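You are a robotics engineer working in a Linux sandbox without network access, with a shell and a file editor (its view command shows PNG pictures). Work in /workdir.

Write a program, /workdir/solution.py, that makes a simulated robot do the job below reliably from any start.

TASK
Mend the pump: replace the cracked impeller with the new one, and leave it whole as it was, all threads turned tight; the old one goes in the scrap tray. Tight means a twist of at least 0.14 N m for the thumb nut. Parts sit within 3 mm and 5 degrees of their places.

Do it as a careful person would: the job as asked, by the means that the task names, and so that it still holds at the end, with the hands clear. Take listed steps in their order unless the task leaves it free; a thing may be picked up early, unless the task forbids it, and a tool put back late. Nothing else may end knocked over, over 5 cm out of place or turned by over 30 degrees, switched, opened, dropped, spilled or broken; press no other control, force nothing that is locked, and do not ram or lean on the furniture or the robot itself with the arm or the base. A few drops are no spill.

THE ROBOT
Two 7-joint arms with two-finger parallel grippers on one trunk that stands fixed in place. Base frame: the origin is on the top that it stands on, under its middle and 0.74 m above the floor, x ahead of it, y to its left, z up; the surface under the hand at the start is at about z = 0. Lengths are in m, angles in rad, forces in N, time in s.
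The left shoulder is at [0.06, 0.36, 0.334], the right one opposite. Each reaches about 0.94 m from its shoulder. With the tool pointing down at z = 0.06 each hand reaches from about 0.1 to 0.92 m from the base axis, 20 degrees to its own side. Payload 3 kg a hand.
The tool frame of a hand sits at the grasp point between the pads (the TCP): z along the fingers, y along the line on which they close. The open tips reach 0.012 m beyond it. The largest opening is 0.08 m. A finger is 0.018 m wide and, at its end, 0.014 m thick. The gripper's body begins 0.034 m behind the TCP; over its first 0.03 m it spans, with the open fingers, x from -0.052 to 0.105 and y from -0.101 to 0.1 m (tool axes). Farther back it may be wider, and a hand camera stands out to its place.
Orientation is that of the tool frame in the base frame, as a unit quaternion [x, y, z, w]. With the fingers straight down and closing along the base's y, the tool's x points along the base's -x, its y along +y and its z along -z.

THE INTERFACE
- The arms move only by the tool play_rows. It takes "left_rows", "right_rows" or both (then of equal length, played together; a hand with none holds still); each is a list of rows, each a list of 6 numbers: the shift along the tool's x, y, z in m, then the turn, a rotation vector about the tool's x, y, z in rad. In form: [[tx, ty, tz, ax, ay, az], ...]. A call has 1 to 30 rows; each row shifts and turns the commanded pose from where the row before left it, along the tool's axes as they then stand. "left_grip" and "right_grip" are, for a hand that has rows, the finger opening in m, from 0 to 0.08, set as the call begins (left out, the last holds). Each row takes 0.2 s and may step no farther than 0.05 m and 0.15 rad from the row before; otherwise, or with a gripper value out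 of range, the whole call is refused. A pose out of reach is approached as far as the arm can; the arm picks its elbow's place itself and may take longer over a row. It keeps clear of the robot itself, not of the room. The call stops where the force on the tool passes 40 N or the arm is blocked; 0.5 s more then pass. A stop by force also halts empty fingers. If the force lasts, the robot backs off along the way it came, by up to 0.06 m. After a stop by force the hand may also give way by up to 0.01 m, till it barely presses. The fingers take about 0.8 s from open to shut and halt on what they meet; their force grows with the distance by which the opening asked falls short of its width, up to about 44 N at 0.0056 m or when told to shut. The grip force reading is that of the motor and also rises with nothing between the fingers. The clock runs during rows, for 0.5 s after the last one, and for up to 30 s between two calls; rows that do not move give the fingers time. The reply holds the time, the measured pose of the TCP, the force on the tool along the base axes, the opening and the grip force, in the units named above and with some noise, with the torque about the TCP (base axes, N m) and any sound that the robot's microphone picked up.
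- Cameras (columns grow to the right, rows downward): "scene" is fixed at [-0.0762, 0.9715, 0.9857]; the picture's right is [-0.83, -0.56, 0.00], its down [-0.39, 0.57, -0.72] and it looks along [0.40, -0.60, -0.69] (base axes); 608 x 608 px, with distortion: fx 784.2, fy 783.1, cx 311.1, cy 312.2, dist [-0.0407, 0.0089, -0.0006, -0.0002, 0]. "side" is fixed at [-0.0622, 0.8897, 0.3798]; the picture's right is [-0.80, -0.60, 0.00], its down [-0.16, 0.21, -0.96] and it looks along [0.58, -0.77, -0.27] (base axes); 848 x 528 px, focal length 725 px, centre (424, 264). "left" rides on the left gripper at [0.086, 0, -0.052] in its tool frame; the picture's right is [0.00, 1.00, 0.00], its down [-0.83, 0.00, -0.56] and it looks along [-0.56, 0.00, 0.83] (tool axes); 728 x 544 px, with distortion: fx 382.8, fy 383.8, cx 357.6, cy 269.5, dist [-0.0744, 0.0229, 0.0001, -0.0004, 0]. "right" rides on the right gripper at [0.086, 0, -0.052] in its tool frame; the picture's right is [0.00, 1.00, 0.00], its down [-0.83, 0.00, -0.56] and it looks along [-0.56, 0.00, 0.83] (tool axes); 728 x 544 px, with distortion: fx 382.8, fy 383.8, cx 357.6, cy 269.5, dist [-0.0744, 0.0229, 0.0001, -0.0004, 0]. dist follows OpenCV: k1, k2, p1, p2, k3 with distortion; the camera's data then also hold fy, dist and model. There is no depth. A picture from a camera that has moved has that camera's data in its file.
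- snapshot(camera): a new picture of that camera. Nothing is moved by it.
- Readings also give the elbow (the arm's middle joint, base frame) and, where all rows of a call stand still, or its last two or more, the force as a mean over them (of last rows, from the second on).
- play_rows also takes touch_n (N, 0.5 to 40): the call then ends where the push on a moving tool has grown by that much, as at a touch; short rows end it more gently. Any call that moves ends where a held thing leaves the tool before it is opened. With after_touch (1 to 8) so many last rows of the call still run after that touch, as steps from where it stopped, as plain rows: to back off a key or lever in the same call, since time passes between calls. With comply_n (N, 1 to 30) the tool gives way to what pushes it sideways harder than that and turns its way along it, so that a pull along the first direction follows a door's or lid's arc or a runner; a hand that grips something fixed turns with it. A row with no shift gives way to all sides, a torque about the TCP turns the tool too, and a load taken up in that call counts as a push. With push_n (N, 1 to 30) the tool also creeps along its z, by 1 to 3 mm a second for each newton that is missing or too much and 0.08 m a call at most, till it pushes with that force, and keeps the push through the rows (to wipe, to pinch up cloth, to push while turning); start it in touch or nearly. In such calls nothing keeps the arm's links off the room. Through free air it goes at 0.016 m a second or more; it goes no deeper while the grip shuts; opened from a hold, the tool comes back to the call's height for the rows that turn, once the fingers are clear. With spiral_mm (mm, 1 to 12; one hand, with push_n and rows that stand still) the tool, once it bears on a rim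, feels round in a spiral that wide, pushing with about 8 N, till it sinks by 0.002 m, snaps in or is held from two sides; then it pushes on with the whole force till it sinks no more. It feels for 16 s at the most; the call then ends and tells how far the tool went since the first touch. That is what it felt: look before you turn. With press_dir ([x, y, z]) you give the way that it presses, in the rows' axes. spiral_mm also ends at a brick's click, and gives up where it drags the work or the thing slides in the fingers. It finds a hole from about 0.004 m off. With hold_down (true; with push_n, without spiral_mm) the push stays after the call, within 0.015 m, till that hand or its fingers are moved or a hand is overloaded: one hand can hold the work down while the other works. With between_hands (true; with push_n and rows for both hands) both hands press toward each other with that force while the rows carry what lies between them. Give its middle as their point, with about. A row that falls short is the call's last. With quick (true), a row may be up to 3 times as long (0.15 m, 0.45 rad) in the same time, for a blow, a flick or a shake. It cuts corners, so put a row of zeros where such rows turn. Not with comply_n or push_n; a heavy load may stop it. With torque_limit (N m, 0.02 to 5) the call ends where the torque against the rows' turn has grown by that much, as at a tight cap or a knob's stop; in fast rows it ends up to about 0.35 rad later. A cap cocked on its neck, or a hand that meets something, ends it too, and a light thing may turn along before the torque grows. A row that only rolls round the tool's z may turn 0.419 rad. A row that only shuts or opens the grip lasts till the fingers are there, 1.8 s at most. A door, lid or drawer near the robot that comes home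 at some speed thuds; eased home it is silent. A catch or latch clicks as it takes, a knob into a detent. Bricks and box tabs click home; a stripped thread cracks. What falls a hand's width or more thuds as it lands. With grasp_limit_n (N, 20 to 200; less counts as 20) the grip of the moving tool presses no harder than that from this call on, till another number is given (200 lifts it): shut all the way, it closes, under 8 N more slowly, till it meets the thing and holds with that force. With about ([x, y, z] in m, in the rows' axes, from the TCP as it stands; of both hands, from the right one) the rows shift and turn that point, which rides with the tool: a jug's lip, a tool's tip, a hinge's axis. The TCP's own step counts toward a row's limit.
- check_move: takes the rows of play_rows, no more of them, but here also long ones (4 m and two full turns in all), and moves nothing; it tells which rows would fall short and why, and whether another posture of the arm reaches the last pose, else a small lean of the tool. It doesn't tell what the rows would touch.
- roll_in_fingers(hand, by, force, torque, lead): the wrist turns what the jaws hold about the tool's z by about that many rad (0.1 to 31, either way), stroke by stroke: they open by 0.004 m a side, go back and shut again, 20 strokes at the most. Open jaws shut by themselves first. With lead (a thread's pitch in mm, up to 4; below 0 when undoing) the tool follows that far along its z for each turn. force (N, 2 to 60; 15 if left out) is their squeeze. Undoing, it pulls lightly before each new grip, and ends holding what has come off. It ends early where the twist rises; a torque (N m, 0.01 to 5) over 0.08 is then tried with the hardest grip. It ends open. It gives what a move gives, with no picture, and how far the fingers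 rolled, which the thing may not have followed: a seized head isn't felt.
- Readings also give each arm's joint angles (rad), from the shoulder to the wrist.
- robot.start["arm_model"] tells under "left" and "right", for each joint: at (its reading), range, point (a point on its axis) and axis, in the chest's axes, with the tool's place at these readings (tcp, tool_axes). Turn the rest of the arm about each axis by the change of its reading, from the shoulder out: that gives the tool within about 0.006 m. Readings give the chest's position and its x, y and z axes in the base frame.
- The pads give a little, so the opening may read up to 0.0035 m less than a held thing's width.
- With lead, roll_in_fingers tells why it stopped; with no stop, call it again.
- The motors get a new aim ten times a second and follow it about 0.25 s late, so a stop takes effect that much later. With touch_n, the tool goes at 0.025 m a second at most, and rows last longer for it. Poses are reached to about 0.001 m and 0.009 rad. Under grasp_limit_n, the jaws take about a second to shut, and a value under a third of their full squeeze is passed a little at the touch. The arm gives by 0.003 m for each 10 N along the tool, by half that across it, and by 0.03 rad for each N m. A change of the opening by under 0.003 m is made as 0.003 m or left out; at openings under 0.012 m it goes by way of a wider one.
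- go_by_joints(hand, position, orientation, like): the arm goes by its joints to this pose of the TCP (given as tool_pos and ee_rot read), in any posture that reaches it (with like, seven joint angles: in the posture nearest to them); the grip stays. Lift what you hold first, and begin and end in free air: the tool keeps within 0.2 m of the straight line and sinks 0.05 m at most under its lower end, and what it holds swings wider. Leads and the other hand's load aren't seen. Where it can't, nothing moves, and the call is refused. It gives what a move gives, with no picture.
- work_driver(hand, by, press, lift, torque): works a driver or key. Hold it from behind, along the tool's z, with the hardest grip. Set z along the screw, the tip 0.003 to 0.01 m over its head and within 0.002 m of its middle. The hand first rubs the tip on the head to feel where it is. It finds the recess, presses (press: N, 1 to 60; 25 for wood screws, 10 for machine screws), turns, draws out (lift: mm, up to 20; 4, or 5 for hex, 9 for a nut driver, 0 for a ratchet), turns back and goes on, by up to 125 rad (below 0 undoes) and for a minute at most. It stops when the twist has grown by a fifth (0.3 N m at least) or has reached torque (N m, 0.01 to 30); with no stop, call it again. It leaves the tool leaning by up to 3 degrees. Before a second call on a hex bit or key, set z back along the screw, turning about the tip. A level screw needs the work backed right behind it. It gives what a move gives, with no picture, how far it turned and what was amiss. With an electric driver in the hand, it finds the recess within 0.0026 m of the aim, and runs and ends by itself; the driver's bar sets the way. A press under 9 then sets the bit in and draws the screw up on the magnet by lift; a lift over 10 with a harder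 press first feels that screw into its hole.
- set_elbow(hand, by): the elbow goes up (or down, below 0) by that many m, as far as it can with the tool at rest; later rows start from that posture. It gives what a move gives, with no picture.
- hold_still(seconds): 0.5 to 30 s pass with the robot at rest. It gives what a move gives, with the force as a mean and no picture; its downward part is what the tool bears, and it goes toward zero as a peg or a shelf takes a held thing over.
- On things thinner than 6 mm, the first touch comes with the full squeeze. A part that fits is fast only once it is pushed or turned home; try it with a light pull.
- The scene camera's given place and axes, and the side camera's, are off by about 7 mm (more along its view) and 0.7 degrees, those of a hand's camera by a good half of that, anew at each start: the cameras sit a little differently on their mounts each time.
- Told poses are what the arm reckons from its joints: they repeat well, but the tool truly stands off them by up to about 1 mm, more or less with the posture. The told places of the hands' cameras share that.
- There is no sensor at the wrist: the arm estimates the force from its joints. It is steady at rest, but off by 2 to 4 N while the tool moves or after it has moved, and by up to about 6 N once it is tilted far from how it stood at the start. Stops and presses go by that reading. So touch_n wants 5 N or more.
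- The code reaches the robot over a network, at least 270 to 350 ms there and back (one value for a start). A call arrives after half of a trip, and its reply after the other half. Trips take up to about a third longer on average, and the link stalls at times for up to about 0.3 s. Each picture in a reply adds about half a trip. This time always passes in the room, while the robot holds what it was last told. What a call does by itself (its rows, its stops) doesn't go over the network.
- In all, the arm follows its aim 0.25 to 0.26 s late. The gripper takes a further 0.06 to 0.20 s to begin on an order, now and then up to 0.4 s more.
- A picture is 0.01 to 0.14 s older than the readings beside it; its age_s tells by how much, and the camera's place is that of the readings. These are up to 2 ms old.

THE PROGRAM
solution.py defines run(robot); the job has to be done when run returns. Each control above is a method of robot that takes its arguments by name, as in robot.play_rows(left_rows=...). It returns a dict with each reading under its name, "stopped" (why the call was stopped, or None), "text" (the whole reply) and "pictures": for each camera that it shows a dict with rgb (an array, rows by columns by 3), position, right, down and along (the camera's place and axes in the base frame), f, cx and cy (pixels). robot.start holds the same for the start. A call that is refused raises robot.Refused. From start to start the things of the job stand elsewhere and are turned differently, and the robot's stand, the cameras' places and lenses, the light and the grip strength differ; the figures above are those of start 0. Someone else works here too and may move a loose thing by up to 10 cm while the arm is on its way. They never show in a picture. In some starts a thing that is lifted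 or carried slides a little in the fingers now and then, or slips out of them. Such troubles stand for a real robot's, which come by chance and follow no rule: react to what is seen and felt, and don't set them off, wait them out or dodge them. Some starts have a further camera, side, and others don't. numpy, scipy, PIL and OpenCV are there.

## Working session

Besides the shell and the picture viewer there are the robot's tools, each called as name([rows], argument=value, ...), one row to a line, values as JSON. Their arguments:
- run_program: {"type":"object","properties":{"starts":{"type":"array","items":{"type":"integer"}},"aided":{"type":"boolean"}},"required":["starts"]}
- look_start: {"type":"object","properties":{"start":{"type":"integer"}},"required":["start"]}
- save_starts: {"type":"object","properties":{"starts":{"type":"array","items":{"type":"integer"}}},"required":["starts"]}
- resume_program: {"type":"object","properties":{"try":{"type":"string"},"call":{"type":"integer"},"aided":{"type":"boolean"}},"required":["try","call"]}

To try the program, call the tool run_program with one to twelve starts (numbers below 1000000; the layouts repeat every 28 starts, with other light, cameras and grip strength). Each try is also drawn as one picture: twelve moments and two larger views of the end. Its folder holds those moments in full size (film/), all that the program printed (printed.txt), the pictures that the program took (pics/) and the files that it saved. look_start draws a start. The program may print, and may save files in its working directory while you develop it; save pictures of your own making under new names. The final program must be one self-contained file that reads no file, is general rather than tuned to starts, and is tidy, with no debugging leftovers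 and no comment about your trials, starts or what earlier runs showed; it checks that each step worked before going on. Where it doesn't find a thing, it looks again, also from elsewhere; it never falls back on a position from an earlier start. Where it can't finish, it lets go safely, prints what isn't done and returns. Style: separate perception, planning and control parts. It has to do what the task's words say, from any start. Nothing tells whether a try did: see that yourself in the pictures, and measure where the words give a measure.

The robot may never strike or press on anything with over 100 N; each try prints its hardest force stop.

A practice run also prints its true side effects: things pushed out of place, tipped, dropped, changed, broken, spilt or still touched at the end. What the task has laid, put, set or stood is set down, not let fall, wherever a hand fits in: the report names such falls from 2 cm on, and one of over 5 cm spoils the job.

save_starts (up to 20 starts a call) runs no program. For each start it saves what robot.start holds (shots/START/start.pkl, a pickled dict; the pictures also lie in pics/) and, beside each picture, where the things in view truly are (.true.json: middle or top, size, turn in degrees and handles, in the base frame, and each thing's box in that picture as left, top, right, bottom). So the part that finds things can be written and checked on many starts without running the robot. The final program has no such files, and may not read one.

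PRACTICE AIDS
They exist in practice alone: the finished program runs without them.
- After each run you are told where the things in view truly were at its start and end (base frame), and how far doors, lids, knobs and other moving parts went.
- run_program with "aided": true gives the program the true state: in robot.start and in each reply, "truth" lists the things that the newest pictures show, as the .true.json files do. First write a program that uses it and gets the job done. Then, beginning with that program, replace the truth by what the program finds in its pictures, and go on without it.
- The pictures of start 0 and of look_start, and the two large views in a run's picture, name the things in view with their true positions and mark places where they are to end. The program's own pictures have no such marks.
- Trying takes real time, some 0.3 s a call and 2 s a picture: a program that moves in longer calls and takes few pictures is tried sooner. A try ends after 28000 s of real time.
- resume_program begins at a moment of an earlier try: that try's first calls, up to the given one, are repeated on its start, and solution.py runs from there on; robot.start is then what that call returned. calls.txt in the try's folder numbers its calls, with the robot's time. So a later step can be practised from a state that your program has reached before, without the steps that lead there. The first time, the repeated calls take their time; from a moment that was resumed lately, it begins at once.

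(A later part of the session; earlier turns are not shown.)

```bash
cd /workdir; cat src/10_head.py src/20_camera.py
```

```text
"""Mend the drain pump: open it, swap the cracked impeller for the new one, and close it tight."""
from collections import namedtuple
from functools import partial
from itertools import islice

import cv2
import numpy as np
from scipy.spatial.transform import Rotation

# ======================================================================================================================
# Geometry
# ======================================================================================================================

UP = np.array([0.0, 0.0, 1.0])


def wrap(angle, period=2 * np.pi):
    return (angle + period / 2) % period - period / 2


def level(angle):
    """The level unit vector (or vectors) of that bearing."""
    return np.stack([np.cos(angle), np.sin(angle), np.zeros_like(angle, dtype=float)], -1)


def rotation(vector):
    return cv2.Rodrigues(np.asarray(vector, float))[0]


def rotation_vector(matrix):
    return cv2.Rodrigues(matrix)[0].ravel()


def apart(a, b):
    """The distance seen from above."""
    return np.linalg.norm(np.asarray(a)[..., :2] - np.asarray(b)[..., :2], axis=-1)


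def at_height(point, z):
    return np.array([point[0], point[1], z])


class Frame(namedtuple("Frame", "p axes")):
    """A place with an orientation. A thing's frame lies in the middle of its foot, with z up along its axis."""

    @property
    def yaw(self):
        return np.arctan2(self.axes[1, 0] - self.axes[0, 1], self.axes[0, 0] + self.axes[1, 1])

    @property
    def tilt(self):
        return np.arccos(np.clip(self.axes[2, 2], -1, 1))

    def point(self, local):
        return self.p + np.asarray(local, float) @ self.axes.T

    def local(self, point):
        return (point - self.p) @ self.axes

    def carry(self, inner):
        """The frame that stands at inner as seen from this one."""
        return Frame(self.point(inner.p), self.axes @ inner.axes)

    def relative(self, other):
        """The other frame as seen from this one."""
        return Frame(self.local(other.p), self.axes.T @ other.axes)

    def nudged(self, values, basis):
        """Shifted along the axes of basis and turned about them."""
        return basis.carry(Frame(values[:3], rotation(values[3:6]))).carry(basis.relative(self))


def upright(p, yaw=0.0):
    return Frame(np.array(p, float), rotation(UP * yaw))


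def cylinder(radius, low, high, centre=np.zeros(3), count=24):
    """The corners of an upright cylinder."""
    rim = centre + radius * level(np.linspace(0, 2 * np.pi, count, endpoint=False))
    return np.vstack([rim + UP * low, rim + UP * high])


def lattice(xs, ys, zs):
    return np.stack(np.meshgrid(xs, ys, zs), -1).reshape(-1, 3).astype(float)


# ======================================================================================================================
# The things of the job (m, rad)
# ======================================================================================================================

PLATE_SIZE, PLATE_TOP = np.array([0.1904, 0.1403]), 0.0087
TRAY_SIZE, TRAY_FLOOR, TRAY_RIM = np.array([0.15, 0.12]), 0.004, 0.020
LEAFLET_WIDTH, LEAFLET_DEPTH, LEAFLET_HEIGHT, LEAFLET_SLOPE = 0.42, 0.193, 0.265, 1.0

STUD_ANGLES = np.radians([90, 210, 330])            # from the outlet's direction
STUDS = 0.046 * level(STUD_ANGLES)
STUD_TOP, THREAD_TOP, NUT_SEAT, PITCH = 0.093, 0.090, 0.084, 0.001
SHAFT_TOP, IMPELLER_SEAT, HOUSING_SEAT = 0.068, 0.057, 0.054
TIGHT = 0.14                                        # N m

# pieces: convex bodies. marks: level circles that show on it, as (middle, radius, sign of the step in brightness going
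# outward). turns: how many ways round it looks the same (0 for any). grip: the TCP's height over its foot when it is
# held. width: what the fingers read then. opening: how far they open for it.
Part = namedtuple("Part", "name colour pieces marks turns radius height grip width opening")

NUT = Part("thumb nut", "dark", [cylinder(0.0096, 0.003, 0.014)], [(UP * 0.014, 0.0032, 1)],
           turns=0, radius=0.010, height=0.014, grip=0.015, width=0.0183, opening=0.028)
NEW_IMPELLER = Part("new impeller", "white",
                    [cylinder(0.0072, 0, 0.0201), lattice([-0.022, 0.022], [-0.00125, 0.00125], [0, 0.012]),
                     lattice([-0.00125, 0.00125], [-0.022, 0.022], [0, 0.012])], [(UP * 0.0201, 0.0072, 0)],
                    turns=4, radius=0.022, height=0.021, grip=0.0252, width=0.0127, opening=0.026)
OLD_IMPELLER = NEW_IMPELLER._replace(name="cracked impeller", colour="tan")
HOUSING = Part("housing", "grey",
               [cylinder(0.035, 0, 0.0295, count=40), cylinder(0.0162, 0.030, 0.0535),
                cylinder(0.0098, 0.025, 0.0637)[:, ::-1] + [0, 0.0184, 0.0162],
                *(cylinder(0.008, 0, 0.030, stud) for stud in STUDS)],
               [(UP * 0.054, 0.0128, 1), *((stud + UP * 0.030, 0.0033, 1) for stud in STUDS)],
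               turns=1, radius=0.068, height=0.054, grip=0.047, width=0.0314, opening=0.046)


def fingers(opening):
    """The two fingers as convex bodies in the tool frame."""
    tip = lattice([-0.009, 0.009], [0.0, 0.015], [-0.010, 0.011])
    stem = np.vstack([lattice([-0.010, 0.010], [0.007, 0.017], [-0.008]),
                      lattice([-0.014, 0.014], [0.020, 0.044], [-0.036])])
    return [(piece + [0, opening / 2, 0]) * [1, side, 1] for piece in (tip, stem) for side in (1, -1)]


# ======================================================================================================================
# Perception
# ======================================================================================================================

class View:
    """One picture of a hand camera, with the geometry that ties it to the base frame."""

    def __init__(self, picture, tool, opening, mount=np.zeros(6), gains=np.ones(3)):
        u, _, vt = np.linalg.svd(np.array([picture["right"], picture["down"], picture["along"]], float).T)
        self.told = Frame(np.array(picture["position"], float), u @ vt)
        self.camera = self.told.nudged(mount, self.told)
        self.tool = tool
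        self.focal = np.array([picture["f"], picture.get("fy", picture["f"])], float)
        self.centre = np.array([picture["cx"], picture["cy"]], float)
        self.distortion = np.array(picture.get("dist", np.zeros(5)), float)
        self.rgb = cv2.GaussianBlur(np.asarray(picture["rgb"], np.float32), (0, 0), 0.7)
        self.cues = colour_cues(self.rgb * gains.astype(np.float32))
        self.tones = tones_of(self.cues)
        self.cues["seen"] = np.ones(self.rgb.shape[:2], np.float32)
        self.hide(fingers(opening), tool)

    def hide(self, pieces, frame):
        """Leave out of account what these bodies cover."""
        self.cues["seen"] *= 1 - cv2.dilate(self.draw(pieces, frame), np.ones((5, 5), np.uint8))

    def project(self, points):
        local = self.camera.local(points)
        x, y = np.moveaxis(local[..., :2] / np.maximum(local[..., 2:], 1e-3), -1, 0)
        beyond = np.maximum(np.hypot(x, y) / 1.4, 1.0)          # the lens model ends at the picture's corners
        x, y = x / beyond, y / beyond
        k1, k2, p1, p2, k3 = self.distortion
        r2 = x * x + y * y
        gain = 1 + r2 * (k1 + r2 * (k2 + r2 * k3))
        bent = np.stack([x * gain + 2 * p1 * x * y + p2 * (r2 + 2 * x * x),
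                         y * gain + 2 * p2 * x * y + p1 * (r2 + 2 * y * y)], -1)
        return bent * beyond[..., None] * self.focal + self.centre

    def before_lens(self, corners):
        """Points that span what of a convex body lies in front of the camera."""
        depth = self.camera.local(corners)[:, 2:] - 0.01
        front = depth[:, 0] > 0
        shares = depth[front, None] / (depth[front, None] - depth[~front])
        cuts = corners[front, None] + shares * (corners[~front] - corners[front, None])
        return np.vstack([corners[front], cuts.reshape(-1, 3)])

    def draw(self, pieces, frame):
        """The mask of the pixels that these bodies would cover."""
        mask = np.zeros(self.rgb.shape[:2], np.uint8)
        for corners in filter(len, (self.before_lens(frame.point(piece)) for piece in pieces)):
            cv2.fillConvexPoly(mask, cv2.convexHull(np.int32(self.project(corners) * 16)), 1, shift=4)
        return mask

    def sample(self, cue, pixels):
        """The cue's values at a two-dimensional array of pixels; zero outside the picture."""
        return sample(self.cues[cue], pixels)

    def at(self, cue, points):
        return self.sample(cue, self.project(points)[None])[0]


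def sample(image, pixels):
    pixels = pixels.astype(np.float32)
    return cv2.remap(image, pixels[..., 0], pixels[..., 1], cv2.INTER_LINEAR)


def colour_gains(picture):
    """Channel gains that give the table, which fills most of an overview, its usual hue."""
    rgb = cv2.GaussianBlur(np.asarray(picture["rgb"], np.float32), (0, 0), 1.0)[::4, ::4].reshape(-1, 3) + 6
    hues = np.log(rgb[:, [0, 2]] / rgb[:, [1]])
    usual = table = np.array([0.23, -0.27])
    for width in (0.18, 0.14, 0.1, 0.1, 0.07, 0.07):
        table = np.median(hues[np.linalg.norm(hues - table, axis=1) < width], 0)
    return np.exp(np.insert(usual - table, 1, 0.0))


def colour_cues(rgb):
    """Masks of the colours that matter, and the pictures in which edges are traced."""
    r, g, b = np.moveaxis(cv2.GaussianBlur(rgb, (0, 0), 0.8) + 6, 2, 0)
    red, blue = np.log(r / g), np.log(b / g)
    light = np.log(rgb.mean(2) + 12)
    wood = (red > 0.09) & (red < 0.42) & (blue < -0.10) & (blue > -0.55) & (red + blue < 0.14)
    grey = (red > -0.045) & (red < 0.13) & (blue > -0.2) & (blue < 0.12)
    usual = np.median(light[wood] if wood.any() else light)
    masks = {
        "wood": wood,
        "grey": grey,
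        "dark": (np.abs(red) < 0.15) & (np.abs(blue) < 0.2) & (light < usual + 0.5) | (light < usual - 1.0),
        "pale": (np.abs(red) < 0.16) & (np.abs(blue) < 0.22) & (light > usual - 0.15),
        "white": (red > -0.08) & (red < 0.18) & (blue > -0.23) & (blue < 0.15) & (light > usual - 0.9),
        "tan": (red > 0.15) & (red < 0.6) & (blue < -0.36) & (red + blue < 0.1),
        "teal": (red < -0.045) & (blue > -0.13) & (blue < 0.16),
        "blue": (blue > 0.2) & (red < 0.0),
        "red": (red + blue > 0.24) & (red > 0.2),
        "yellow": (blue < -0.5) & (red + blue < -0.35),
    }
    cues = {name: np.float32(mask) for name, mask in masks.items()}
    cues.update(light=light, redness=red, blueness=blue, colour=np.log(rgb + 12),
                greenish=2 * (rgb[..., 1] - rgb[..., 0]) / (rgb[..., 1] + rgb[..., 0] + 24))
    return cues


TONES = 16 ** 3


def tones_of(cues):
    """For each pixel, the number of its class of brightness and hue."""
    grades = (cues["light"] - 2.5) / 0.2, (cues["redness"] - cues["blueness"]) / 0.12 + 8, \
        (cues["redness"] + cues["blueness"]) / 0.16 + 8.5
    return np.ravel_multi_index(np.int32(grades), (16, 16, 16), mode="clip")


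# A piece of outline in a thing's own frame: points on it, its direction there, a direction that leads outward, the cue
# that steps there, the sign of that step going outward (0 for any change), and the colour that lies beyond, if known.
Edge = namedtuple("Edge", "points along outward cue sign beyond", defaults=[None])
Fit = namedtuple("Fit", "frame support")


def best_of(fits):
    return max(fits, key=lambda fit: fit.support)


def round_edge(centre, radius, sign):
    angles = np.linspace(0, 2 * np.pi, int(np.clip(radius * 5000, 24, 64)), endpoint=False)
    return Edge(centre + radius * level(angles), level(angles + np.pi / 2), level(angles),
                "light" if sign else "colour", sign)


def normals_of(edge, frame, view):
    """An edge's pixels and its outward normals there."""
    pixels, along, outward = (view.project(frame.point(edge.points + 1e-3 * way))
                              for way in (0.0, edge.along, edge.outward))
    normals = (along - pixels)[:, ::-1] * [1, -1]
    normals *= np.sign((normals * (outward - pixels)).sum(1, keepdims=True))
    return pixels, normals / (np.linalg.norm(normals, axis=1, keepdims=True) + 1e-9)


def silhouette(pieces, frame, view):
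    """The outline that these bodies together show to the camera."""
    rows = []
    for piece in pieces:
        hull = piece[cv2.convexHull(np.float32(view.project(frame.point(piece))), returnPoints=False)[:, 0]]
        for a, b in zip(hull, np.roll(hull, -1, 0)):
            length = np.linalg.norm(b - a)
            count = int(np.ceil(length / 0.002))
            for share in (np.arange(count) + 0.5) / count:
                point = a + (b - a) * share
                rows.append([point, (b - a) / length, (point - piece.mean(0)) * 50])
    edge = Edge(*np.swapaxes(rows, 0, 1), "colour", 0)
    pixels, normals = normals_of(edge, frame, view)
    outer = sample(view.draw(pieces, frame), (pixels + 3 * normals)[None])[0] == 0
    return Edge(edge.points[outer], edge.along[outer], edge.outward[outer], "colour", 0)


def trace(edge, frame, view, reach):
    """Look for the step along each normal. Returns where it lies, the normals, which were found and which in sight."""
    pixels, normals = normals_of(edge, frame, view)
    offsets = np.arange(-reach - 1.0, reach + 1.01, 0.25)
    profile = view.sample(edge.cue, pixels[:, None] + normals[:, None] * offsets[:, None])
    step, offsets = profile[:, 6:] - profile[:, :-6], offsets[3:-3]
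    step = step * edge.sign if edge.sign else np.sqrt((step ** 2).mean(2))
    peaks = (step[:, 1:-1] >= step[:, :-2]) & (step[:, 1:-1] > step[:, 2:])
    best = (step[:, 1:-1] * peaks * np.exp(-(offsets[1:-1] / reach) ** 2)).argmax(1) + 1
    rows = np.arange(len(best))
    before, peak, after = step[rows, best - 1], step[rows, best], step[rows, best + 1]
    shift = offsets[best] + 0.125 * (before - after) / np.minimum(before - 2 * peak + after, -1e-6)
    in_sight = view.sample("seen", pixels[:, None] + normals[:, None] * [[-2], [2]]).min(1) > 0.99
    found = in_sight & peaks[rows, best - 1] & (peak > 0.04)
    pixels = pixels + normals * np.where(found, shift, 0)[:, None]
    found &= view.sample("seen", pixels[None])[0] > 0.99
    if edge.beyond:
        found &= view.sample(edge.beyond, (pixels + 4 * normals)[None])[0] > 0.5
    return pixels, normals, found, in_sight


def fit_values(views, outline, arrange, start, spread, reaches):
    """Fit values so that a thing's outline lies on the edges in the views; spread is how far from zero they may be.
    arrange(values, view) gives the thing's frame. Returns them and the share of the outline that the edges bear out."""
    values, support = np.array(start, float), 0.0
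    for reach in reaches:
        traced = []
        for view in views:
            frame = arrange(values, view)
            parts = [(e.points, *trace(e, frame, view, reach)) for e in outline(frame, view) if len(e.points)]
            traced.append([np.concatenate(column) for column in zip(*parts)])

        def misses(trial):
            rows = []
            for each, (points, pixels, normals, found, _) in zip(views, traced):
                placed = arrange(trial, each).point(points)
                rows.append(((each.project(placed) - pixels) * normals).sum(1)[found])
            return np.concatenate(rows)

        miss = misses(values)
        slopes = np.stack([(misses(values + nudge) - miss) / 1e-5 for nudge in np.eye(len(values)) * 1e-5], 1)
        change = np.zeros(len(values))
        for scale in np.array([1, 0.6, 0.4, 0.3, 0.3]) * reach:
            weighted = slopes.T / (1 + ((miss + slopes @ change) / scale) ** 2) ** 2 / 4
            change = np.linalg.solve(weighted @ slopes + np.diag(spread ** -2.0),
                                     -weighted @ miss - values / spread ** 2)
        values += change
        support = (np.abs(misses(values)) < 1.0).sum() / max(sum(t[4].sum() for t in traced), 30)
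    return values, support


def fit_frame(views, outline, frame, spread, reaches, basis=None):
    """Fit a thing's frame; spread is how far off it may be along and about the axes of basis."""
    basis = basis or upright(frame.p)
    values, support = fit_values(views, outline, lambda v, view: frame.nudged(v, basis), np.zeros(6), spread, reaches)
    return Fit(frame.nudged(values, basis), support)


class Grid:
    """A level map of the table, onto which views are laid."""

    def __init__(self, centre, half, cell):
        self.cell = cell
        xs, ys = (np.arange(c - half, c + half, cell) for c in centre[:2])
        self.points = np.stack([*np.meshgrid(xs, ys, indexing="ij"), np.zeros((len(xs), len(ys)))], -1)

    def lay(self, views, cues, height):
        """Maps of the cues in a level plane; each cell is taken from the nearest view that sees it."""
        maps, nearest = np.zeros((len(cues), *self.points.shape[:2]), np.float32), np.inf
        for view in views:
            pixels = view.project(self.points + UP * height)
            distance = np.where(view.sample("seen", pixels) > 0.99, apart(self.points, view.camera.p), np.inf)
            maps = np.where(distance < nearest, [view.sample(cue, pixels) for cue in cues], maps)
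            nearest = np.minimum(nearest, distance)
        return maps

    def score(self, terms, half, yaw=0.0):
        """How well a pattern fits at each cell. A term is a map and a stencil, which is a function of x and y in the
        thing's frame; it scores the map's mean under the stencil."""
        span = np.arange(-int(half / self.cell), int(half / self.cell) + 1) * self.cell
        x, y = np.meshgrid(span, span, indexing="ij")
        x, y = x * np.cos(yaw) + y * np.sin(yaw), y * np.cos(yaw) - x * np.sin(yaw)
        kernels = [np.float32(stencil(x, y)) for _, stencil in terms]
        return sum(cv2.filter2D(image, -1, kernel / kernel.sum(), borderType=cv2.BORDER_CONSTANT)
                   for (image, _), kernel in zip(terms, kernels))

    def match(self, terms, half, yaws, allowed):
        """The place where a pattern fits best, with its score."""
        scores = np.array([np.where(allowed, self.score(terms, half, yaw), -np.inf) for yaw in yaws])
        turn, *cell = np.unravel_index(scores.argmax(), scores.shape)
        return Fit(upright(self.points[tuple(cell)], yaws[turn]), float(scores.max()))


def band(size, inner, outer):
    """The stencil of a strip along a rectangle's border, from inner to outer (outward counts as positive)."""
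    def stencil(x, y):
        outside = np.maximum(np.abs(x) - size[0] / 2, np.abs(y) - size[1] / 2)
        return (outside >= inner) & (outside <= outer)
    return stencil


def ring(inner, outer):
    return lambda x, y: (np.hypot(x, y) >= inner) & (np.hypot(x, y) <= outer)


def strip(near, far, inner, outer):
    """The stencil from near to far along x, and from inner to outer on both sides of it."""
    return lambda x, y: (x >= near) & (x <= far) & (np.abs(y) >= inner) & (np.abs(y) <= outer)
```

```bash
cd /workdir; cat src/30_pump.py; cat src/50_arm.py
```

```text
def search_rectangle(views, colour, size, height, near, within):
    """The rough place of a coloured rectangle on the table, or None."""
    best, yaws = Fit(upright(near), 0.0), np.radians(np.arange(0, 180, 5))
    for half, cell in ((within, 0.005), (0.012, 0.0015)):
        grid = Grid(best.frame.p, half + 0.14, cell)
        own, wood = grid.lay(views, (colour, "wood"), height)
        terms = [(own - wood, band(size, -0.018, -0.001)), (wood - own, band(size, 0.001, 0.016)),
                 (-wood, band(size, -1, 0))]
        best = grid.match(terms, 0.14, yaws, apart(grid.points, best.frame.p) < half)
        yaws = best.frame.yaw + np.radians(np.arange(-4, 4.1, 1))
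    return best.frame if best.support > 0.9 else None


def search_tray(views, colour, near, within):
    return search_rectangle(views, colour, TRAY_SIZE, TRAY_RIM * 0.7, near, within)


def search_pump(views, near, within):
    """The rough place of the pump, or None. Its yellow coil tells which way round it stands."""
    plate = search_rectangle(views, "teal", PLATE_SIZE, PLATE_TOP / 2, near, within)
    if plate is None:
        return None
    coil = lattice([-0.05, -0.04], np.linspace(-0.025, 0.025, 6), [0.02, 0.03, 0.04])
    return max((plate, upright(plate.p, plate.yaw + np.pi)),
               key=lambda pump: sum(view.at("yellow", pump.point(coil)).mean() for view in views))


def search_leaflet(views, pump):
    """The middle of the foot of the leaflet's face, which stands behind the pump with x away from it, or None."""
    grid = Grid(pump.p + [0.2, 0, 0], 0.55, 0.005)
    wood, pale = grid.lay(views, ("wood", "pale"), 0.0)
    half = LEAFLET_WIDTH / 2
    terms = [(pale - wood, strip(0.003, 0.03, 0, half)), (wood - pale, strip(-0.02, -0.002, 0, half)),
             (0.4 * (wood - pale), strip(-0.005, 0.015, half + 0.005, half + 0.03))]
    allowed = (grid.points[..., 0] > pump.p[0] + 0.06) & (apart(grid.points, pump.p) < 0.42)
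    best = grid.match(terms, half + 0.04, np.radians(np.arange(-16, 17, 2)), allowed)
    return best.frame if best.support > 0.9 else None


def search_cloth(views, pump):
    """Points that cover the yellow cloth beside the work."""
    grid = Grid(pump.p, 0.8, 0.02)
    yellow, = grid.lay(views, ("yellow",), 0.03)
    thick = cv2.morphologyEx(np.uint8(yellow > 0.5), cv2.MORPH_OPEN, np.ones((3, 3), np.uint8)) > 0
    return grid.points[thick & (apart(grid.points, pump.p) > 0.15)]


def bare_table(views, centre):
    """Points of a grid on the table, and how far the bare wood reaches around each."""
    grid = Grid(centre, 0.45, 0.005)
    wood = np.max([grid.lay([view], ("wood",), 0.0)[0] for view in views], 0)
    room = cv2.distanceTransform(cv2.medianBlur(np.uint8(wood > 0.5), 3), cv2.DIST_L2, 5) * grid.cell
    return grid.points[::2, ::2].reshape(-1, 3), room[::2, ::2].ravel()


def plate_edges(pump, view):
    """The jig plate's silhouette: its lower edge on the sides that face the camera, else its upper edge."""
    eye, edges = pump.local(view.camera.p), []
    for axis, sign in ((0, 1), (0, -1), (1, 1), (1, -1)):
        outward, along = np.eye(3)[axis] * sign, np.eye(3)[1 - axis]
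        height = 0.0 if sign * eye[axis] > PLATE_SIZE[axis] / 2 else PLATE_TOP
        shares = np.linspace(-0.44, 0.44, 24)[:, None]
        points = outward * PLATE_SIZE[axis] / 2 + along * shares * PLATE_SIZE[1 - axis] + UP * height
        edges.append(Edge(points, along, outward, "greenish", -1, "wood"))
    return edges


def pump_outline(circles):
    return lambda pump, view: plate_edges(pump, view) + [round_edge(*each) for each in circles]


INLET_CIRCLES = [(UP * (HOUSING_SEAT + HOUSING.height), HOUSING.marks[0][1], 1)]
NUT_CIRCLES = [(stud + UP * (NUT_SEAT + NUT.height), NUT.marks[0][1], 1) for stud in STUDS]
STANDING = np.array([0.01, 0.01, 1e-6, 1e-6, 1e-6, 0.1])


def calibrate(views, pump, doubt):
    """Fit the camera's mount and the closed pump's place, known to within doubt, to views from several sides."""
    def arrange(trial, view):
        view.camera = view.told.nudged(trial[6:], view.told)
        return pump.nudged(trial, pump)

    spread = np.r_[STANDING * doubt / 0.01, np.full(3, 0.004), np.full(3, 0.008)]
    values, _ = fit_values(views, plate_edges, arrange, np.zeros(12), spread, (24, 16, 8, 4))
    values, support = fit_values(views, pump_outline(INLET_CIRCLES + NUT_CIRCLES), arrange, values, spread,
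                                 (8, 5, 3, 2, 2))
    return Fit(pump.nudged(values, pump), support), values[6:]


def refine_pump(view, pump, closed):
    """The pump's exact place from one near view, or None if it isn't where it was."""
    rough = fit_frame([view], plate_edges, pump, STANDING, (12, 6, 3)).frame
    fit = fit_frame([view], pump_outline(INLET_CIRCLES if closed else []), rough, STANDING, (3, 2, 2))
    return fit.frame if fit.support > 0.35 else None


def part_outline(part):
    def outline(frame, view):
        facing = frame.local(view.camera.p)[2] > part.height
        return [silhouette(part.pieces, frame, view)] + [round_edge(*mark) for mark in part.marks if facing]
    return outline


def overlap(view, part, frame):
    """How well the part's silhouette fits a patch of its colour that stands out from its ground: 1 at best."""
    mask = view.draw(part.pieces, frame)
    left, top, width, height = cv2.boundingRect(mask)
    rim = 1 + int(0.004 * view.focal[0] / np.linalg.norm(frame.p - view.camera.p))
    window = np.s_[max(top - rim, 0):top + height + rim, max(left - rim, 0):left + width + rim]
    mask, tones, seen = mask[window], view.tones[window], view.cues["seen"][window] > 0
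    inside, around = (mask > 0) & seen, (cv2.dilate(mask, np.ones((2 * rim + 1,) * 2, np.uint8)) > mask) & seen
    if inside.sum() < max(0.6 * mask.sum(), 50) or around.sum() < 50:
        return 0.0
    within, beside = (np.bincount(tones[region], minlength=TONES) / region.sum() for region in (inside, around))
    own = view.cues[part.colour][window]
    distinct = (1 - np.minimum(within, beside).sum()) * min(own[inside].mean() / 0.6, 1)
    return float(0.7 * distinct + 0.3 * (own[inside].mean() - own[around].mean()))


def climb(score, frame, step, spin):
    """Slide and turn a frame on the level, in ever smaller steps, while that raises its score."""
    best = Fit(frame, score(frame))
    moves = [sign * np.eye(6)[axis] * size for axis, size in ((0, step), (1, step), (5, spin)) if size for sign in (1, -1)]
    for scale in (1, 0.5, 0.25, 0.125):
        for _ in range(8):
            tries = [best.frame.nudged(move * scale, upright(best.frame.p)) for move in moves]
            better = best_of(Fit(each, score(each)) for each in tries)
            if better.support <= best.support:
                break
            best = better
    return best


def search_spots(view, part, near, within, height):
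    """Spots of the part's size and colour, at that height, that differ from their ground on all sides; best first."""
    grid = Grid(near, within + 2.5 * part.radius, 0.002)
    maps = [grid.score([(image, ring(0, part.radius / 2))], part.radius)
            for image in grid.lay([view], (part.colour, "seen", "light", "redness", "blueness"), height)]
    own, seen, tone = maps[0], maps[1], np.stack(maps[2:], -1) / (maps[1][..., None] + 1e-6) * [0.4, 1, 1]
    steps = np.int32(level(np.arange(8) * np.pi / 4)[:, :2] * (part.radius + 0.014) / grid.cell)
    contrasts = np.sort([np.linalg.norm(tone - np.roll(tone, step, (0, 1)), axis=-1) for step in steps], 0)
    merits = np.minimum(contrasts[1], 0.3) * own * (seen > 0.7) * (apart(grid.points, near) < within)
    while merits.max() > 0.02:
        spot = grid.points[np.unravel_index(merits.argmax(), merits.shape)]
        merits[apart(grid.points, spot) < part.radius * 1.2] = 0
        yield spot


def search_part(view, part, near, within, floor):
    """Fits of the likeliest places of a loose part, best first; floor(point) is the height of what lies there."""
    def grounded(frame):
        return frame._replace(p=at_height(frame.p, floor(frame.p)))

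    def score(frame):
        return overlap(view, part, grounded(frame))

    yaws = np.arange(0, 2 * np.pi / part.turns, np.pi / 9) if part.turns else [0.0]
    spots = search_spots(view, part, near, within, floor(near) + part.height / 2)
    fits = [best_of(climb(score, upright(spot, yaw), max(part.radius / 10, 0.003), 0.12 if part.turns else 0) for yaw in yaws)
            for spot in [near, *islice(spots, int(0.24 / part.radius))]]
    return sorted((Fit(grounded(frame), support) for frame, support in fits), key=lambda fit: -fit.support)


def find_part(view, part, near, within, floor):
    """The exact place of a part that stands upright within that distance, or None. The nearest good match counts."""
    spread = STANDING * [0.3, 0.3, 1, 1, 1, 1 if part.turns else 1e-5]
    fits = []
    for rough in search_part(view, part, near, within, floor)[:10]:
        frame, support = fit_frame([view], part_outline(part), rough.frame, spread, (5, 3, 2, 2))
        fits.append(Fit(frame, support + overlap(view, part, frame)))
    good = [fit for fit in fits if fit.support > max(1.3, max(each.support for each in fits) - 0.15)]
    return min((fit.frame for fit in good), key=lambda frame: apart(frame.p, near), default=None)


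def shows_part(view, part, frame):
    """Whether the part stands at that frame. An impeller may be turned any way."""
    yaws = np.arange(9) * np.pi / 18 if part.turns > 1 else [frame.yaw]
    rough = max((upright(frame.p, yaw) for yaw in yaws), key=partial(overlap, view, part))
    spread = np.array([0.001, 0.001, 0.001, 0.01, 0.01, 0.05 if part.turns else 1e-6])
    frame, support = fit_frame([view], part_outline(part), rough, spread, (6, 4, 2, 2))
    return support + overlap(view, part, frame) > 1.15


def refine_held(view, part, hold):
    """The frame, as seen from the tool, of a part that was gripped at hold and may have slid or swung since.
    Where the view doesn't show it well, the hold is taken to be the same."""
    def refit(frame):
        return fit_frame([view], part_outline(part), frame, spread, (4, 3, 2, 2), view.tool)

    spread = np.array([0.0002, 0.0001, 0.002, 0.002, 0.005, 0.02])
    gripped = view.tool.carry(hold)
    fits = [refit(gripped._replace(p=gripped.p - UP * slide)) for slide in np.arange(-0.002, 0.0125, 0.001)]
    best = refit(best_of(fits).frame)
    return view.tool.relative(best.frame) if best.support > 0.4 else hold


def shows_ground(view, colour, centre, radius):
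    """Whether what can be seen of that level disc has this colour."""
    disc = np.vstack([cylinder(share * radius, 0, 0, centre) for share in (0.3, 0.65, 1.0)])
    seen = view.at("seen", disc)
    return (view.at(colour, disc) * seen).sum() >= 0.7 * seen.sum()


# ======================================================================================================================
# Control
# ======================================================================================================================

class Setback(Exception):
    """Something didn't work out that may on another try."""


def needed(value, lack):
    if value is None:
        raise Setback(lack)
    return value


class Arm:
    """Moves one arm and reads its senses."""

    def __init__(self, robot, hand, planner):
        self.robot, self.hand, self.planner = robot, hand, planner
        self.mount, self.gains = np.zeros(6), None          # of its camera
        self.item = self.hold = None                        # what it carries, and that thing's frame seen from the tool
        self.report = ""                                    # the text of the last reply
        self.read(robot.start)
        self.adopt_pose()

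    def read(self, reply):
        self.tool = Frame(np.array(reply[self.hand + "_tool_pos"], float),
                          Rotation.from_quat(reply[self.hand + "_ee_rot"]).as_matrix())
        self.joints, self.opening = reply[self.hand + "_joint angles"], reply[self.hand + "_opening"]

    def adopt_pose(self):
        """Take the measured pose for the commanded one, as the robot does after a stop."""
        model, axes = self.planner.model, self.tool.axes
        yaw = model.heading(self.tool.p) - model.sense * self.joints[6]
        yaw += wrap(np.arctan2(-axes[0, 1], axes[1, 1]) - yaw)
        self.command, self.aim = self.tool, Pose(self.tool.p, yaw, np.arctan2(axes[2, 0], -axes[2, 2]))

    def shun(self, pose, reason, turns=(0,)):
        """Have the planner avoid this pose, turned by these angles, for now. Returns the setback to raise."""
        self.planner.shunned += [pose.turned(angle) for angle in turns]
        return Setback(reason)

    def order(self, control, goal, **arguments):
        """Give one order that ends at goal. Returns whether it ended early, at the touch or twist that it waited for."""
        try:
            reply = control(**arguments)
        except self.robot.Refused as refusal:
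            raise self.shun(goal, f"a move was refused: {refusal}", np.arange(4) * np.pi / 4) from None
        self.read(reply)
        self.report, feeling = reply["text"], "spiral_mm" in arguments
        stop = reply["stopped"] or ("out of reach" if "out of reach" in self.report else "")
        if feeling or stop and "row's line" not in self.report:
            self.adopt_pose()
        else:
            self.aim = goal.at(self.tool.p[2]) if stop else goal
            self.command = self.aim.frame
        if self.item and self.opening < self.item.part.width / 2:
            self.item.place = upright(at_height(self.tool.carry(self.hold).p, 0))
            lost, self.item = self.item, None
            raise Setback(f"the {lost.part.name} slipped out of the fingers")
        if stop and "asked" not in stop and not feeling:
            raise self.shun(goal, stop) if "blocked" in stop or "reach" in stop else Setback(stop)
        return bool(stop)

    def play(self, poses, grip=None, **options):
        """Pass through these poses, a row for each."""
        frames = [self.command] + [pose.frame for pose in poses]
        steps = [a.relative(b) for a, b in zip(frames, frames[1:])]
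        options[self.hand + "_rows"] = [np.r_[step.p, rotation_vector(step.axes)].round(7).tolist() for step in steps]
        if grip is not None:
            options[self.hand + "_grip"] = grip
        return self.order(self.robot.play_rows, poses[-1], **options)

    def slide(self, *goals, step=0.02, **options):
        """Go in straight lines through poses near by."""
        poses = []
        for a, b in zip((self.aim, *goals), goals):
            count = int(np.clip(np.linalg.norm(b.p - a.p) / step + 1, np.hypot(b.yaw - a.yaw, b.lean - a.lean) / 0.1 + 1, 28))
            poses += [Pose(*(x + (y - x) * (i + 1) / count for x, y in zip(a, b))) for i in range(count)]
        return self.play(poses, **options)

    def rise(self, by, step=0.01):
        self.slide(self.aim.moved(UP * by), step=step)

    def lower(self, z, force=6.0, step=0.003):
        """Go straight down to that height or till something pushes back. Returns whether it did."""
        return self.slide(self.aim.at(z), step=step, touch_n=force)

    def come_down(self, z):
        """Go straight down to that height, where nothing should be in the way."""
        if self.lower(z, 8.0, 0.01) and self.tool.p[2] > z + 0.002:
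            self.rise(0.004)
            if self.lower(z, 8.0, 0.01) and self.tool.p[2] > z + 0.002:
                raise self.shun(self.aim, "something is in the hand's way")

    def grip(self, opening):
        self.play([self.aim], opening)

    def stroke(self, goal, grip, step=0.4, **options):
        """Set the fingers at the goal's place, then roll to its yaw. Returns whether the twist asked for ended it."""
        start, count = goal._replace(yaw=self.aim.yaw), int(abs(goal.yaw - self.aim.yaw) / step) + 1
        yaws = np.linspace(start.yaw, goal.yaw, count + 1)
        return self.play([start] + [goal._replace(yaw=yaw) for yaw in yaws], grip, **options)

    def travel(self, goal):
        """Go to any pose: up as far as needed, across by the joints, and down."""
        load = [self.hold.point(piece) for piece in self.item.part.pieces] if self.item else []
        route = self.planner.route(self.aim, goal, np.vstack([HAND, *fingers(self.opening), *load]))
        if route is None:
            raise self.shun(goal, "there is no free way for the hand")
        for start, end in route:
            if self.aim.p[2] < start.p[2] - 0.001:
                self.slide(start)
            self.order(self.robot.go_by_joints, end, hand=self.hand, position=end.p.tolist(),
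                       orientation=Rotation.from_matrix(end.frame.axes).as_quat().tolist(),
                       like=self.planner.model.solve(end).tolist())
        if goal.p[2] < self.aim.p[2] - 0.001:
            self.come_down(goal.p[2])

    def look(self):
        picture = self.robot.snapshot(camera=self.hand)["pictures"][self.hand]
        if self.gains is None:
            self.gains = colour_gains(picture)
        return View(picture, self.tool, self.opening, self.mount, self.gains)

    def clasp(self, part):
        """Shut the fingers, and check that they have met the part."""
        self.grip(0.0)
        if abs(self.opening - part.width) > 0.003:
            raise Setback(f"the fingers didn't meet the {part.name}")

    def take(self, item, frame):
        """Count the item, which stood at frame when the fingers shut, as carried from now on."""
        self.item, self.hold = item, self.tool.relative(frame)
        item.fitted, item.place, item.doubtful = False, None, True

    def let_go(self, part):
        """Open the fingers and draw the hand off the part."""
        self.grip(part.opening)
        self.rise(0.035)

    def release(self):
        """Leave the carried item where it is."""
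        item, self.item = self.item, None
        item.place = self.tool.carry(self.hold)
        self.let_go(item.part)

    def bear_on(self, rim, depth):
        """Lower the carried part past the pose in which it would stand on a rim, till it bears on something.
        Returns whether it has sunk in by depth."""
        self.slide(rim.at(self.aim.p[2]))
        if self.lower(rim.p[2] + 0.003):
            raise Setback(f"the {self.item.part.name} has shifted in the fingers")
        self.lower(rim.p[2] - depth - 0.003, step=0.002)
        return self.tool.p[2] < rim.p[2] - depth

    def feel_round(self):
        """Press the carried part on the rim that bears it, and feel round for the way in."""
        self.play([self.aim] * 2, push_n=8, spiral_mm=3, press_dir=(-UP @ self.command.axes).tolist())

    def holds_fast(self):
        """Whether the gripped thing withstands a light pull. If it does, the hand gives way again."""
        start, before = self.aim, self.tool.p[2]
        self.rise(0.004, step=0.002)
        if self.tool.p[2] - before > 0.002:
            return False
        self.slide(start, step=0.002)
        return True
```

```bash
cd /workdir; cat src/40_plan.py
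```

```text
# ======================================================================================================================
# Planning
# ======================================================================================================================

HAND = np.vstack([lattice([-0.052, -0.035, -0.01, 0.015, 0.035], np.linspace(-0.101, 0.101, 9), [-0.034, -0.08]),
                  lattice([0.06, 0.085, 0.105], [-0.025, 0, 0.025], [-0.034, -0.075]),
                  cylinder(0.055, -0.12, -0.18, count=12), cylinder(0.055, -0.24, -0.29, count=12)])
CAMERA, SIGHT = np.array([0.086, 0.0, -0.052]), np.array([-np.sin(0.45), 0.0, np.cos(0.45)])
ARM_CLEARANCE = 0.075       # kept by the hand from the middle of the other arm's links
WRIST_CLEARANCE = 0.193     # kept by the wrist from the other arm's shoulder joint
RIGHT_WALL = -0.50          # the top of an upper arm that leans back meets the wall just beyond this y
ROBOT_COLUMNS = [(0, 0, 0.065, 0.115), (-0.02, 0, 0.035, 1.0),
                 *((0.06, y, *size) for y in (-0.36, 0.36) for size in ((0.09, 0.07), (0.072, 0.3)))]
SWEEP = 0.85        # a hand on a nut can turn so far both ways before a finger meets the inlet
LEANS = (0.0, 0.15, 0.25, 0.35, 0.45, -0.25, -0.45, 0.7, -0.7)


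class Pose(namedtuple("Pose", "p yaw lean")):
    """A pose of the tool: fingers down, turned by yaw, their tips leaning toward the camera's side by lean."""

    @property
    def frame(self):
        return Frame(self.p, rotation(UP * self.yaw) @ np.diag([-1.0, 1.0, -1.0]) @ rotation([0, self.lean, 0]))

    def at(self, z):
        return self._replace(p=at_height(self.p, z))

    def moved(self, shift):
        return self._replace(p=self.p + shift)

    def turned(self, angle):
        return self._replace(yaw=self.yaw + angle)

    def passes(self, other):
        """Whether a tool that comes straight down to this pose comes near the other one."""
        return (apart(self.p, other.p) < 0.04 and -0.07 < other.p[2] - self.p[2] < 0.15
                and abs(wrap(self.yaw - other.yaw, np.pi)) < 0.5 and abs(self.lean - other.lean) < 0.3)

    def following(self, before, after):
        """The pose moved along with a thing that stood at before and stands at after."""
        return Pose(after.point(before.local(self.p)), self.yaw + wrap(after.yaw - before.yaw), self.lean)


def gripping(part, foot, yaw, lean):
    """The pose in which the pads meet a part that stands on that point."""
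    return Pose(foot + UP * (part.grip + 0.004 * abs(np.sin(lean))) + level(yaw) * 0.009 * np.sin(lean), yaw, lean)


def placing(hold, foot, yaw):
    """The pose in which a part, held at hold as seen from the tool, stands upright on that point."""
    pose = Pose(foot, yaw, np.arctan2(hold.axes[0, 2], -hold.axes[2, 2]))
    return pose.moved(-pose.frame.axes @ hold.p)


class ArmModel:
    """The kinematics of one arm, with its elbow kept upright."""

    def __init__(self, start, hand):
        model, chest = start["arm_model"][hand], np.array(start["chest position"])
        self.reading, self.limits = np.array(model["at"]), np.array(model["range"])
        self.points, self.axes = np.array(model["point"]) + chest, np.array(model["axis"])
        self.axes /= np.linalg.norm(self.axes, axis=1, keepdims=True)
        self.tool = Frame(np.array(model["tcp"]) + chest, np.array(model["tool_axes"]).T)
        self.shoulder, self.sense = self.points[0], np.sign(self.axes[0, 2])
        ahead, outward, z = (0.16, 0.33, 0.42) if hand == "left" else (0.39, 0.01, 0.66)
        self.rest = Pose(at_height(self.shoulder + [ahead, outward, 0], z), np.arctan2(outward, ahead), 0.0)

    def heading(self, point):
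        return np.arctan2(point[1] - self.shoulder[1], point[0] - self.shoulder[0])

    def yaws(self, point, yaw, period):
        """The yaws a whole number of periods from this one that the wrist's range covers there."""
        low, high = np.sort(self.heading(point) - self.sense * self.limits[6])
        return np.arange(low + (yaw - low) % period, high, period)

    def forward(self, joints):
        """The tool's frame, and a point on each joint's axis with that axis."""
        moved, points, axes = upright(np.zeros(3)), [], []
        for point, axis, angle in zip(self.points, self.axes, joints - self.reading):
            points.append(moved.point(point))
            axes.append(moved.axes @ axis)
            turn = rotation(axis * angle)
            moved = moved.carry(Frame(point - turn @ point, turn))
        return moved.carry(self.tool), np.array(points), np.array(axes)

    def solve(self, pose):
        """The joint angles for a pose, whatever their limits, or None."""
        heading, goal, free = self.heading(pose.p), pose.frame, [0, 1, 3, 4, 5, 6]
        joints = np.array([self.sense * heading, 0.2, 0, 2.3, 0, 0.7, self.sense * (heading - pose.yaw)])
        for _ in range(20):
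            tool, points, axes = self.forward(joints)
            error = np.r_[goal.p - tool.p, 0.3 * rotation_vector(goal.axes @ tool.axes.T)]
            if np.linalg.norm(error) < 3e-4:
                return joints
            slopes = np.vstack([np.cross(axes, tool.p - points).T, 0.3 * axes.T])[:, free]
            change = np.linalg.solve(slopes.T @ slopes + 1e-4 * np.eye(6), slopes.T @ error)
            joints[free] += change * min(1, 0.5 / np.abs(change).max())
        return None

    def admits(self, joints):
        """Whether this posture is off the joints' limits and unstretched."""
        margin = np.array([0.1, 0.1, 0.1, 0.025, 0.1, 0.1, 0.1])
        return joints[3] > 0.8 and (np.abs(joints - self.limits.mean(1)) < np.ptp(self.limits, axis=1) / 2 - margin).all()

    def skeleton(self, pose):
        """Rows of points along the shoulder joint, the arm's links, its hand and its camera in this pose."""
        tool, points, axes = self.forward(self.solve(pose))
        bones = [(self.shoulder - 0.06 * axes[1], self.shoulder + 0.06 * axes[1]), (self.shoulder, points[3]),
                 (points[3], points[5]), (points[5], tool.p), tool.point([[0, -0.07, -0.06], [0, 0.07, -0.06]]),
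                 tool.point([[0, 0, -0.06], CAMERA])]
        return np.array([np.linspace(a, b, 8) for a, b in bones])


class Item:
    """One of the pump's parts: where it belongs on the pump, and where it is."""

    def __init__(self, part, seat, fitted=True):
        self.part, self.seat, self.fitted = part, upright(seat), fitted
        self.place = None           # its frame while it lies loose
        self.doubtful = True        # whether it has to be looked for before it is taken
        self.parking = None         # the spot on the table that is kept for it
        self.slack = 0              # of a nut on its stud: how many strokes it stands off its seat


class Scene:
    """What stands on the table, as last seen."""

    def __init__(self):
        self.pump = self.leaflet = self.table = None
        self.trays, self.cloth = {}, np.zeros((0, 3))
        self.nuts = [Item(NUT, stud + UP * NUT_SEAT) for stud in STUDS]
        self.housing = Item(HOUSING, UP * HOUSING_SEAT)
        self.old, self.new = Item(OLD_IMPELLER, UP * IMPELLER_SEAT), Item(NEW_IMPELLER, UP * IMPELLER_SEAT, False)
        self.items = [self.housing, *self.nuts, self.old, self.new]

    def floor(self, point):
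        """The height of what a part would stand on there."""
        grounds = [(self.pump, PLATE_SIZE, PLATE_TOP), *((tray, TRAY_SIZE, TRAY_FLOOR) for tray in self.trays.values())]
        return next((z for frame, size, z in grounds if (np.abs(frame.local(point)[:2]) < size / 2).all()), 0.0)

    def bodies(self, but):
        """What could be mistaken for this item in a picture, as pieces and their frame."""
        face = lattice([0], [-LEAFLET_WIDTH / 2, LEAFLET_WIDTH / 2], [0.03, LEAFLET_HEIGHT])
        face[:, 0] = face[:, 2] / np.tan(LEAFLET_SLOPE)
        others = [(item.part.pieces, self.pump.carry(item.seat) if item.fitted else item.place)
                  for item in self.items if item is not but and (item.fitted or item.place)]
        return [([cylinder(0.055, 0.04, STUD_TOP)], self.pump), ([face], self.leaflet), *others]

    def columns(self, but):
        """Upright cylinders (x, y, radius, height) that cover the robot's feet and the things, but for one item."""
        rows = list(ROBOT_COLUMNS)
        if self.leaflet is None:
            return np.array(rows + [(0, 0, 2.0, LEAFLET_HEIGHT)])
        pump = [((0, 0), 0.056, 0.098 if self.housing.fitted else STUD_TOP), ((-0.045, 0), 0.035, 0.05)]
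        if self.housing.fitted:
            pump += [((0, 0), 0.017, 0.108), ((0.055, 0.018), 0.017, 0.081)]
        rows += [(*self.pump.point([*centre, 0])[:2], radius, height) for centre, radius, height in pump]
        span = np.linspace(-0.5, 0.5, 21)
        rim = np.vstack([lattice(span, [-0.5, 0.5], [0]), lattice([-0.5, 0.5], span, [0])]) * [*TRAY_SIZE, 0]
        rows += [(x, y, 0.005, TRAY_RIM) for tray in self.trays.values() for x, y, _ in tray.point(rim)]
        rows += [(x, y, 0.03, 0.13) for x, y, _ in self.cloth]
        rows += [(*item.place.p[:2], item.part.radius, item.place.p[2] + item.part.height)
                 for item in self.items if item.place is not None and item is not but]
        return np.array(rows)

    def gap(self, points, but=None):
        """How far these points stay from the things on the table and from the wall behind the leaflet."""
        columns = self.columns(but)
        gap = np.maximum(apart(points[:, None], columns) - columns[:, 2], points[:, 2:] - columns[:, 3]).min()
        if self.leaflet is None:
            return gap
        low = points[points[:, 2] < PLATE_TOP + 0.002]
        gap = (np.abs(self.pump.local(low)[:, :2]) - PLATE_SIZE / 2).max(1).min(initial=gap)
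        x, y, z = self.leaflet.local(points).T
        face = z * np.cos(LEAFLET_SLOPE) - x * np.sin(LEAFLET_SLOPE)
        to_wall = self.leaflet.p[0] + LEAFLET_DEPTH + 0.02 - points[:, 0].max()
        return min(gap, to_wall, np.max([face, np.abs(y) - LEAFLET_WIDTH / 2, z - LEAFLET_HEIGHT], 0).min())


class Planner:
    """Chooses poses and routes for one arm while the other one rests."""

    def __init__(self, model, other, scene):
        self.model, self.scene, self.other = model, scene, other.skeleton(other.rest)
        self.shunned = []           # poses that the arm has failed to get to

    def arm_gap(self, joints):
        """How far the upper arm stays from the wall, and the wrist from the other shoulder."""
        points = self.model.forward(joints)[1]
        return min(points[2, 1] - RIGHT_WALL, np.linalg.norm(points[5] - self.other[0], axis=1).min() - WRIST_CLEARANCE)

    def allows(self, pose):
        """Whether the arm can come straight down to this pose."""
        postures = (self.model.solve(pose.at(z)) for z in sorted({max(pose.p[2], z) for z in (0, 0.13, 0.22)}))
        return (not any(pose.passes(other) for other in self.shunned)
                and all(each is not None and self.model.admits(each) and self.arm_gap(each) > 0.012 for each in postures))

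    def gap(self, points, but=None):
        to_arm = np.linalg.norm(points[:, None] - self.other.reshape(-1, 3), axis=2).min() - ARM_CLEARANCE
        return min(self.scene.gap(points, but), to_arm)

    def room(self, pose, item):
        """The tool's clearance as it holds the item there. Within the pump only the hand counts, not the fingers."""
        within = apart(pose.p, self.scene.pump.p) < 0.056 and pose.p[2] > SHAFT_TOP
        points = HAND if within else np.vstack([HAND, *fingers(item.part.opening)])
        points = pose.frame.point(points)
        return self.gap(np.vstack([points, points + UP * max(0.16 - pose.p[2], 0)]), item)

    def usable(self, poses, item, margin=0.002, sweep=(0.0,)):
        """Those poses that are clear and within reach, also turned by the angles of sweep; the roomiest come first."""
        rooms = [min(self.room(pose.turned(angle), item) for angle in sweep) for pose in poses]
        merits = [min(room, 0.03) - 0.004 * abs(pose.yaw - self.model.heading(pose.p)) for pose, room in zip(poses, rooms)]
        return (poses[i] for i in np.argsort(merits)[::-1]
                if rooms[i] > margin and all(self.allows(poses[i].turned(angle)) for angle in sweep))

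    def any_yaw(self, point):
        return self.model.yaws(point, self.model.heading(point), np.pi / 8)

    def grips(self, item, frame, lean, margin=0.002):
        return self.usable([gripping(item.part, frame.p, yaw, lean) for yaw in self.any_yaw(frame.p)], item, margin)

    def setting(self, item, hold, foot, margin=0.002):
        """A pose in which the held item stands on that point, turned any way, or None."""
        return next(self.usable([placing(hold, foot, yaw) for yaw in self.any_yaw(foot)], item, margin), None)

    def turning(self, nut):
        """The middle of a stroke on this nut's stud, with the fingers on either side of the inlet's direction, or None."""
        seat = self.scene.pump.carry(nut.seat)
        yaws = self.model.yaws(seat.p, self.scene.pump.yaw + np.arctan2(nut.seat.p[1], nut.seat.p[0]), np.pi)
        poses = [gripping(NUT, seat.p, yaw, 0.0) for yaw in yaws]
        return next(self.usable(poses, nut, sweep=np.linspace(-SWEEP, SWEEP, 5)), None)

    def fitting(self, item, hold):
        """A pose in which the held item sits in its place on the pump, or None."""
        seat, lean = self.scene.pump.carry(item.seat), placing(hold, UP, 0.0).lean
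        if item.part is NUT:
            return self.turning(item) if abs(lean) < 0.1 else None
        if item.part is HOUSING:
            yaws = self.model.yaws(seat.p, seat.yaw - placing(hold, UP, 0.0).frame.carry(hold).yaw, 2 * np.pi)
            return next(self.usable([placing(hold, seat.p, yaw) for yaw in yaws], item), None) if abs(lean) < 0.1 else None
        return self.setting(item, hold, seat.p) if abs(lean) < 0.2 else None

    def parking(self, item, hold=None):
        """A bare spot near the pump where the item, if it is held so, can be stood and taken from above, or None."""
        scene, radius = self.scene, item.part.radius
        points, bare = scene.table
        free = (bare > max(radius + 0.006, 0.035)) & (points[:, 0] > 0.1) & (apart(points, scene.pump.p) < 0.4)
        for other in scene.items:
            for spot in (other.parking, other.place and other.place.p):
                if other is not item and spot is not None:
                    free &= apart(points, spot) > radius + other.part.radius + 0.03
        crowding = sum(np.maximum(0.11 + radius - apart(points, tray.p), 0) for tray in scene.trays.values())
        for index in np.flatnonzero(free)[np.argsort((apart(points, scene.pump.p) + 3 * crowding)[free])]:
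            spot, heading = points[index], self.model.heading(points[index])
            if (all(self.allows(gripping(item.part, spot + shift * level(heading), heading, 0.0)) for shift in (-0.01, 0.01))
                    and next(self.grips(item, upright(spot), 0.0, 0.02), None)
                    and (hold is None or self.setting(item, hold, spot))):
                return spot
        return None

    def viewpoint(self, target, distance, turn=0.0, leans=(0.45, 0.25, 0.0)):
        """A pose from which the camera sees the target from about that distance, or None."""
        heading = self.model.heading(target)
        for farther in (0.0, 0.04, 0.08):
            for shift in (0.0, 0.03, -0.03, 0.06):
                for lean in leans:
                    pose = Pose(target + shift * level(heading), heading + turn * self.model.sense, lean)
                    pose = pose.moved(-pose.frame.axes @ (CAMERA + SIGHT * (distance + farther + 0.17 * abs(lean))))
                    if self.gap(pose.frame.point(np.vstack([HAND, *fingers(0.08)]))) > 0.015 and self.allows(pose):
                        return pose
        return None

    def swing_gap(self, start, goal, swept):
        """The least clearance of these tool points, and of the arm, as the joints swing from start to goal."""
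        ends = [self.model.solve(pose) for pose in (start, goal)]
        if any(joints is None for joints in ends):
            return -np.inf
        line, gaps = np.linspace(start.p, goal.p, 25), []
        for joints in np.linspace(*ends, 25):
            tool = self.model.forward(joints)[0]
            body = tool.point(swept)
            gaps += [self.gap(body), body[:, 2].min(), self.arm_gap(joints),
                     0.18 - np.linalg.norm(line - tool.p, axis=1).min(), tool.p[2] - line[:, 2].min() + 0.045]
        return min(gaps)

    def swing(self, start, goal, swept):
        """Start and goal, both raised as little as lets the joints swing clear from one to the other, or None."""
        best, widest, lowest = None, 0.0, min(start.p[2], goal.p[2])
        for height in np.arange(lowest, max(lowest + 0.01, 0.44), 0.015):
            ends = [pose.at(max(pose.p[2], height)) for pose in (start, goal)]
            gap = self.swing_gap(*ends, swept)
            if gap > widest + 0.002:
                best, widest = ends, gap
            if widest > 0.015:
                break
        return best

    def route(self, start, goal, swept, splits=2):
        """The swings that lead from start to above goal, or None. Where one won't do, the way is halved."""
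        swing = self.swing(start, goal, swept)
        if swing or not splits:
            return swing and [swing]
        halfway = Pose(*((a + b) / 2 for a, b in zip(start, goal)))
        outward, z = level(self.model.heading(halfway.p)), max(halfway.p[2], 0.2)
        for reach in np.arange(np.clip(apart(halfway.p, self.model.shoulder), 0.42, 0.6), 0.33, -0.04):
            via = halfway._replace(p=at_height(self.model.shoulder + reach * outward, z))
            if self.gap(via.at(0.4).frame.point(swept)) > 0.02:
                break
        first = self.route(start, via, swept, splits - 1)
        second = first and self.route(first[-1][1], goal, swept, splits - 1)
        return second and first + second


def choose_grip(planners, item, frame, suits):
    """The planner and the pose that take the item with the least lean, at best so that suits(planner, hold) is met."""
    planners = sorted(planners, key=lambda planner: abs(apart(planner.model.shoulder, frame.p) - 0.45))
    first = None
    for lean in LEANS:
        for planner in planners:
            for pose in islice(planner.grips(item, frame, lean), None if item.part is HOUSING else 1):
                if suits(planner, pose.frame.relative(frame)):
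                    return planner, pose
                first = first or (planner, pose)
    return first
```

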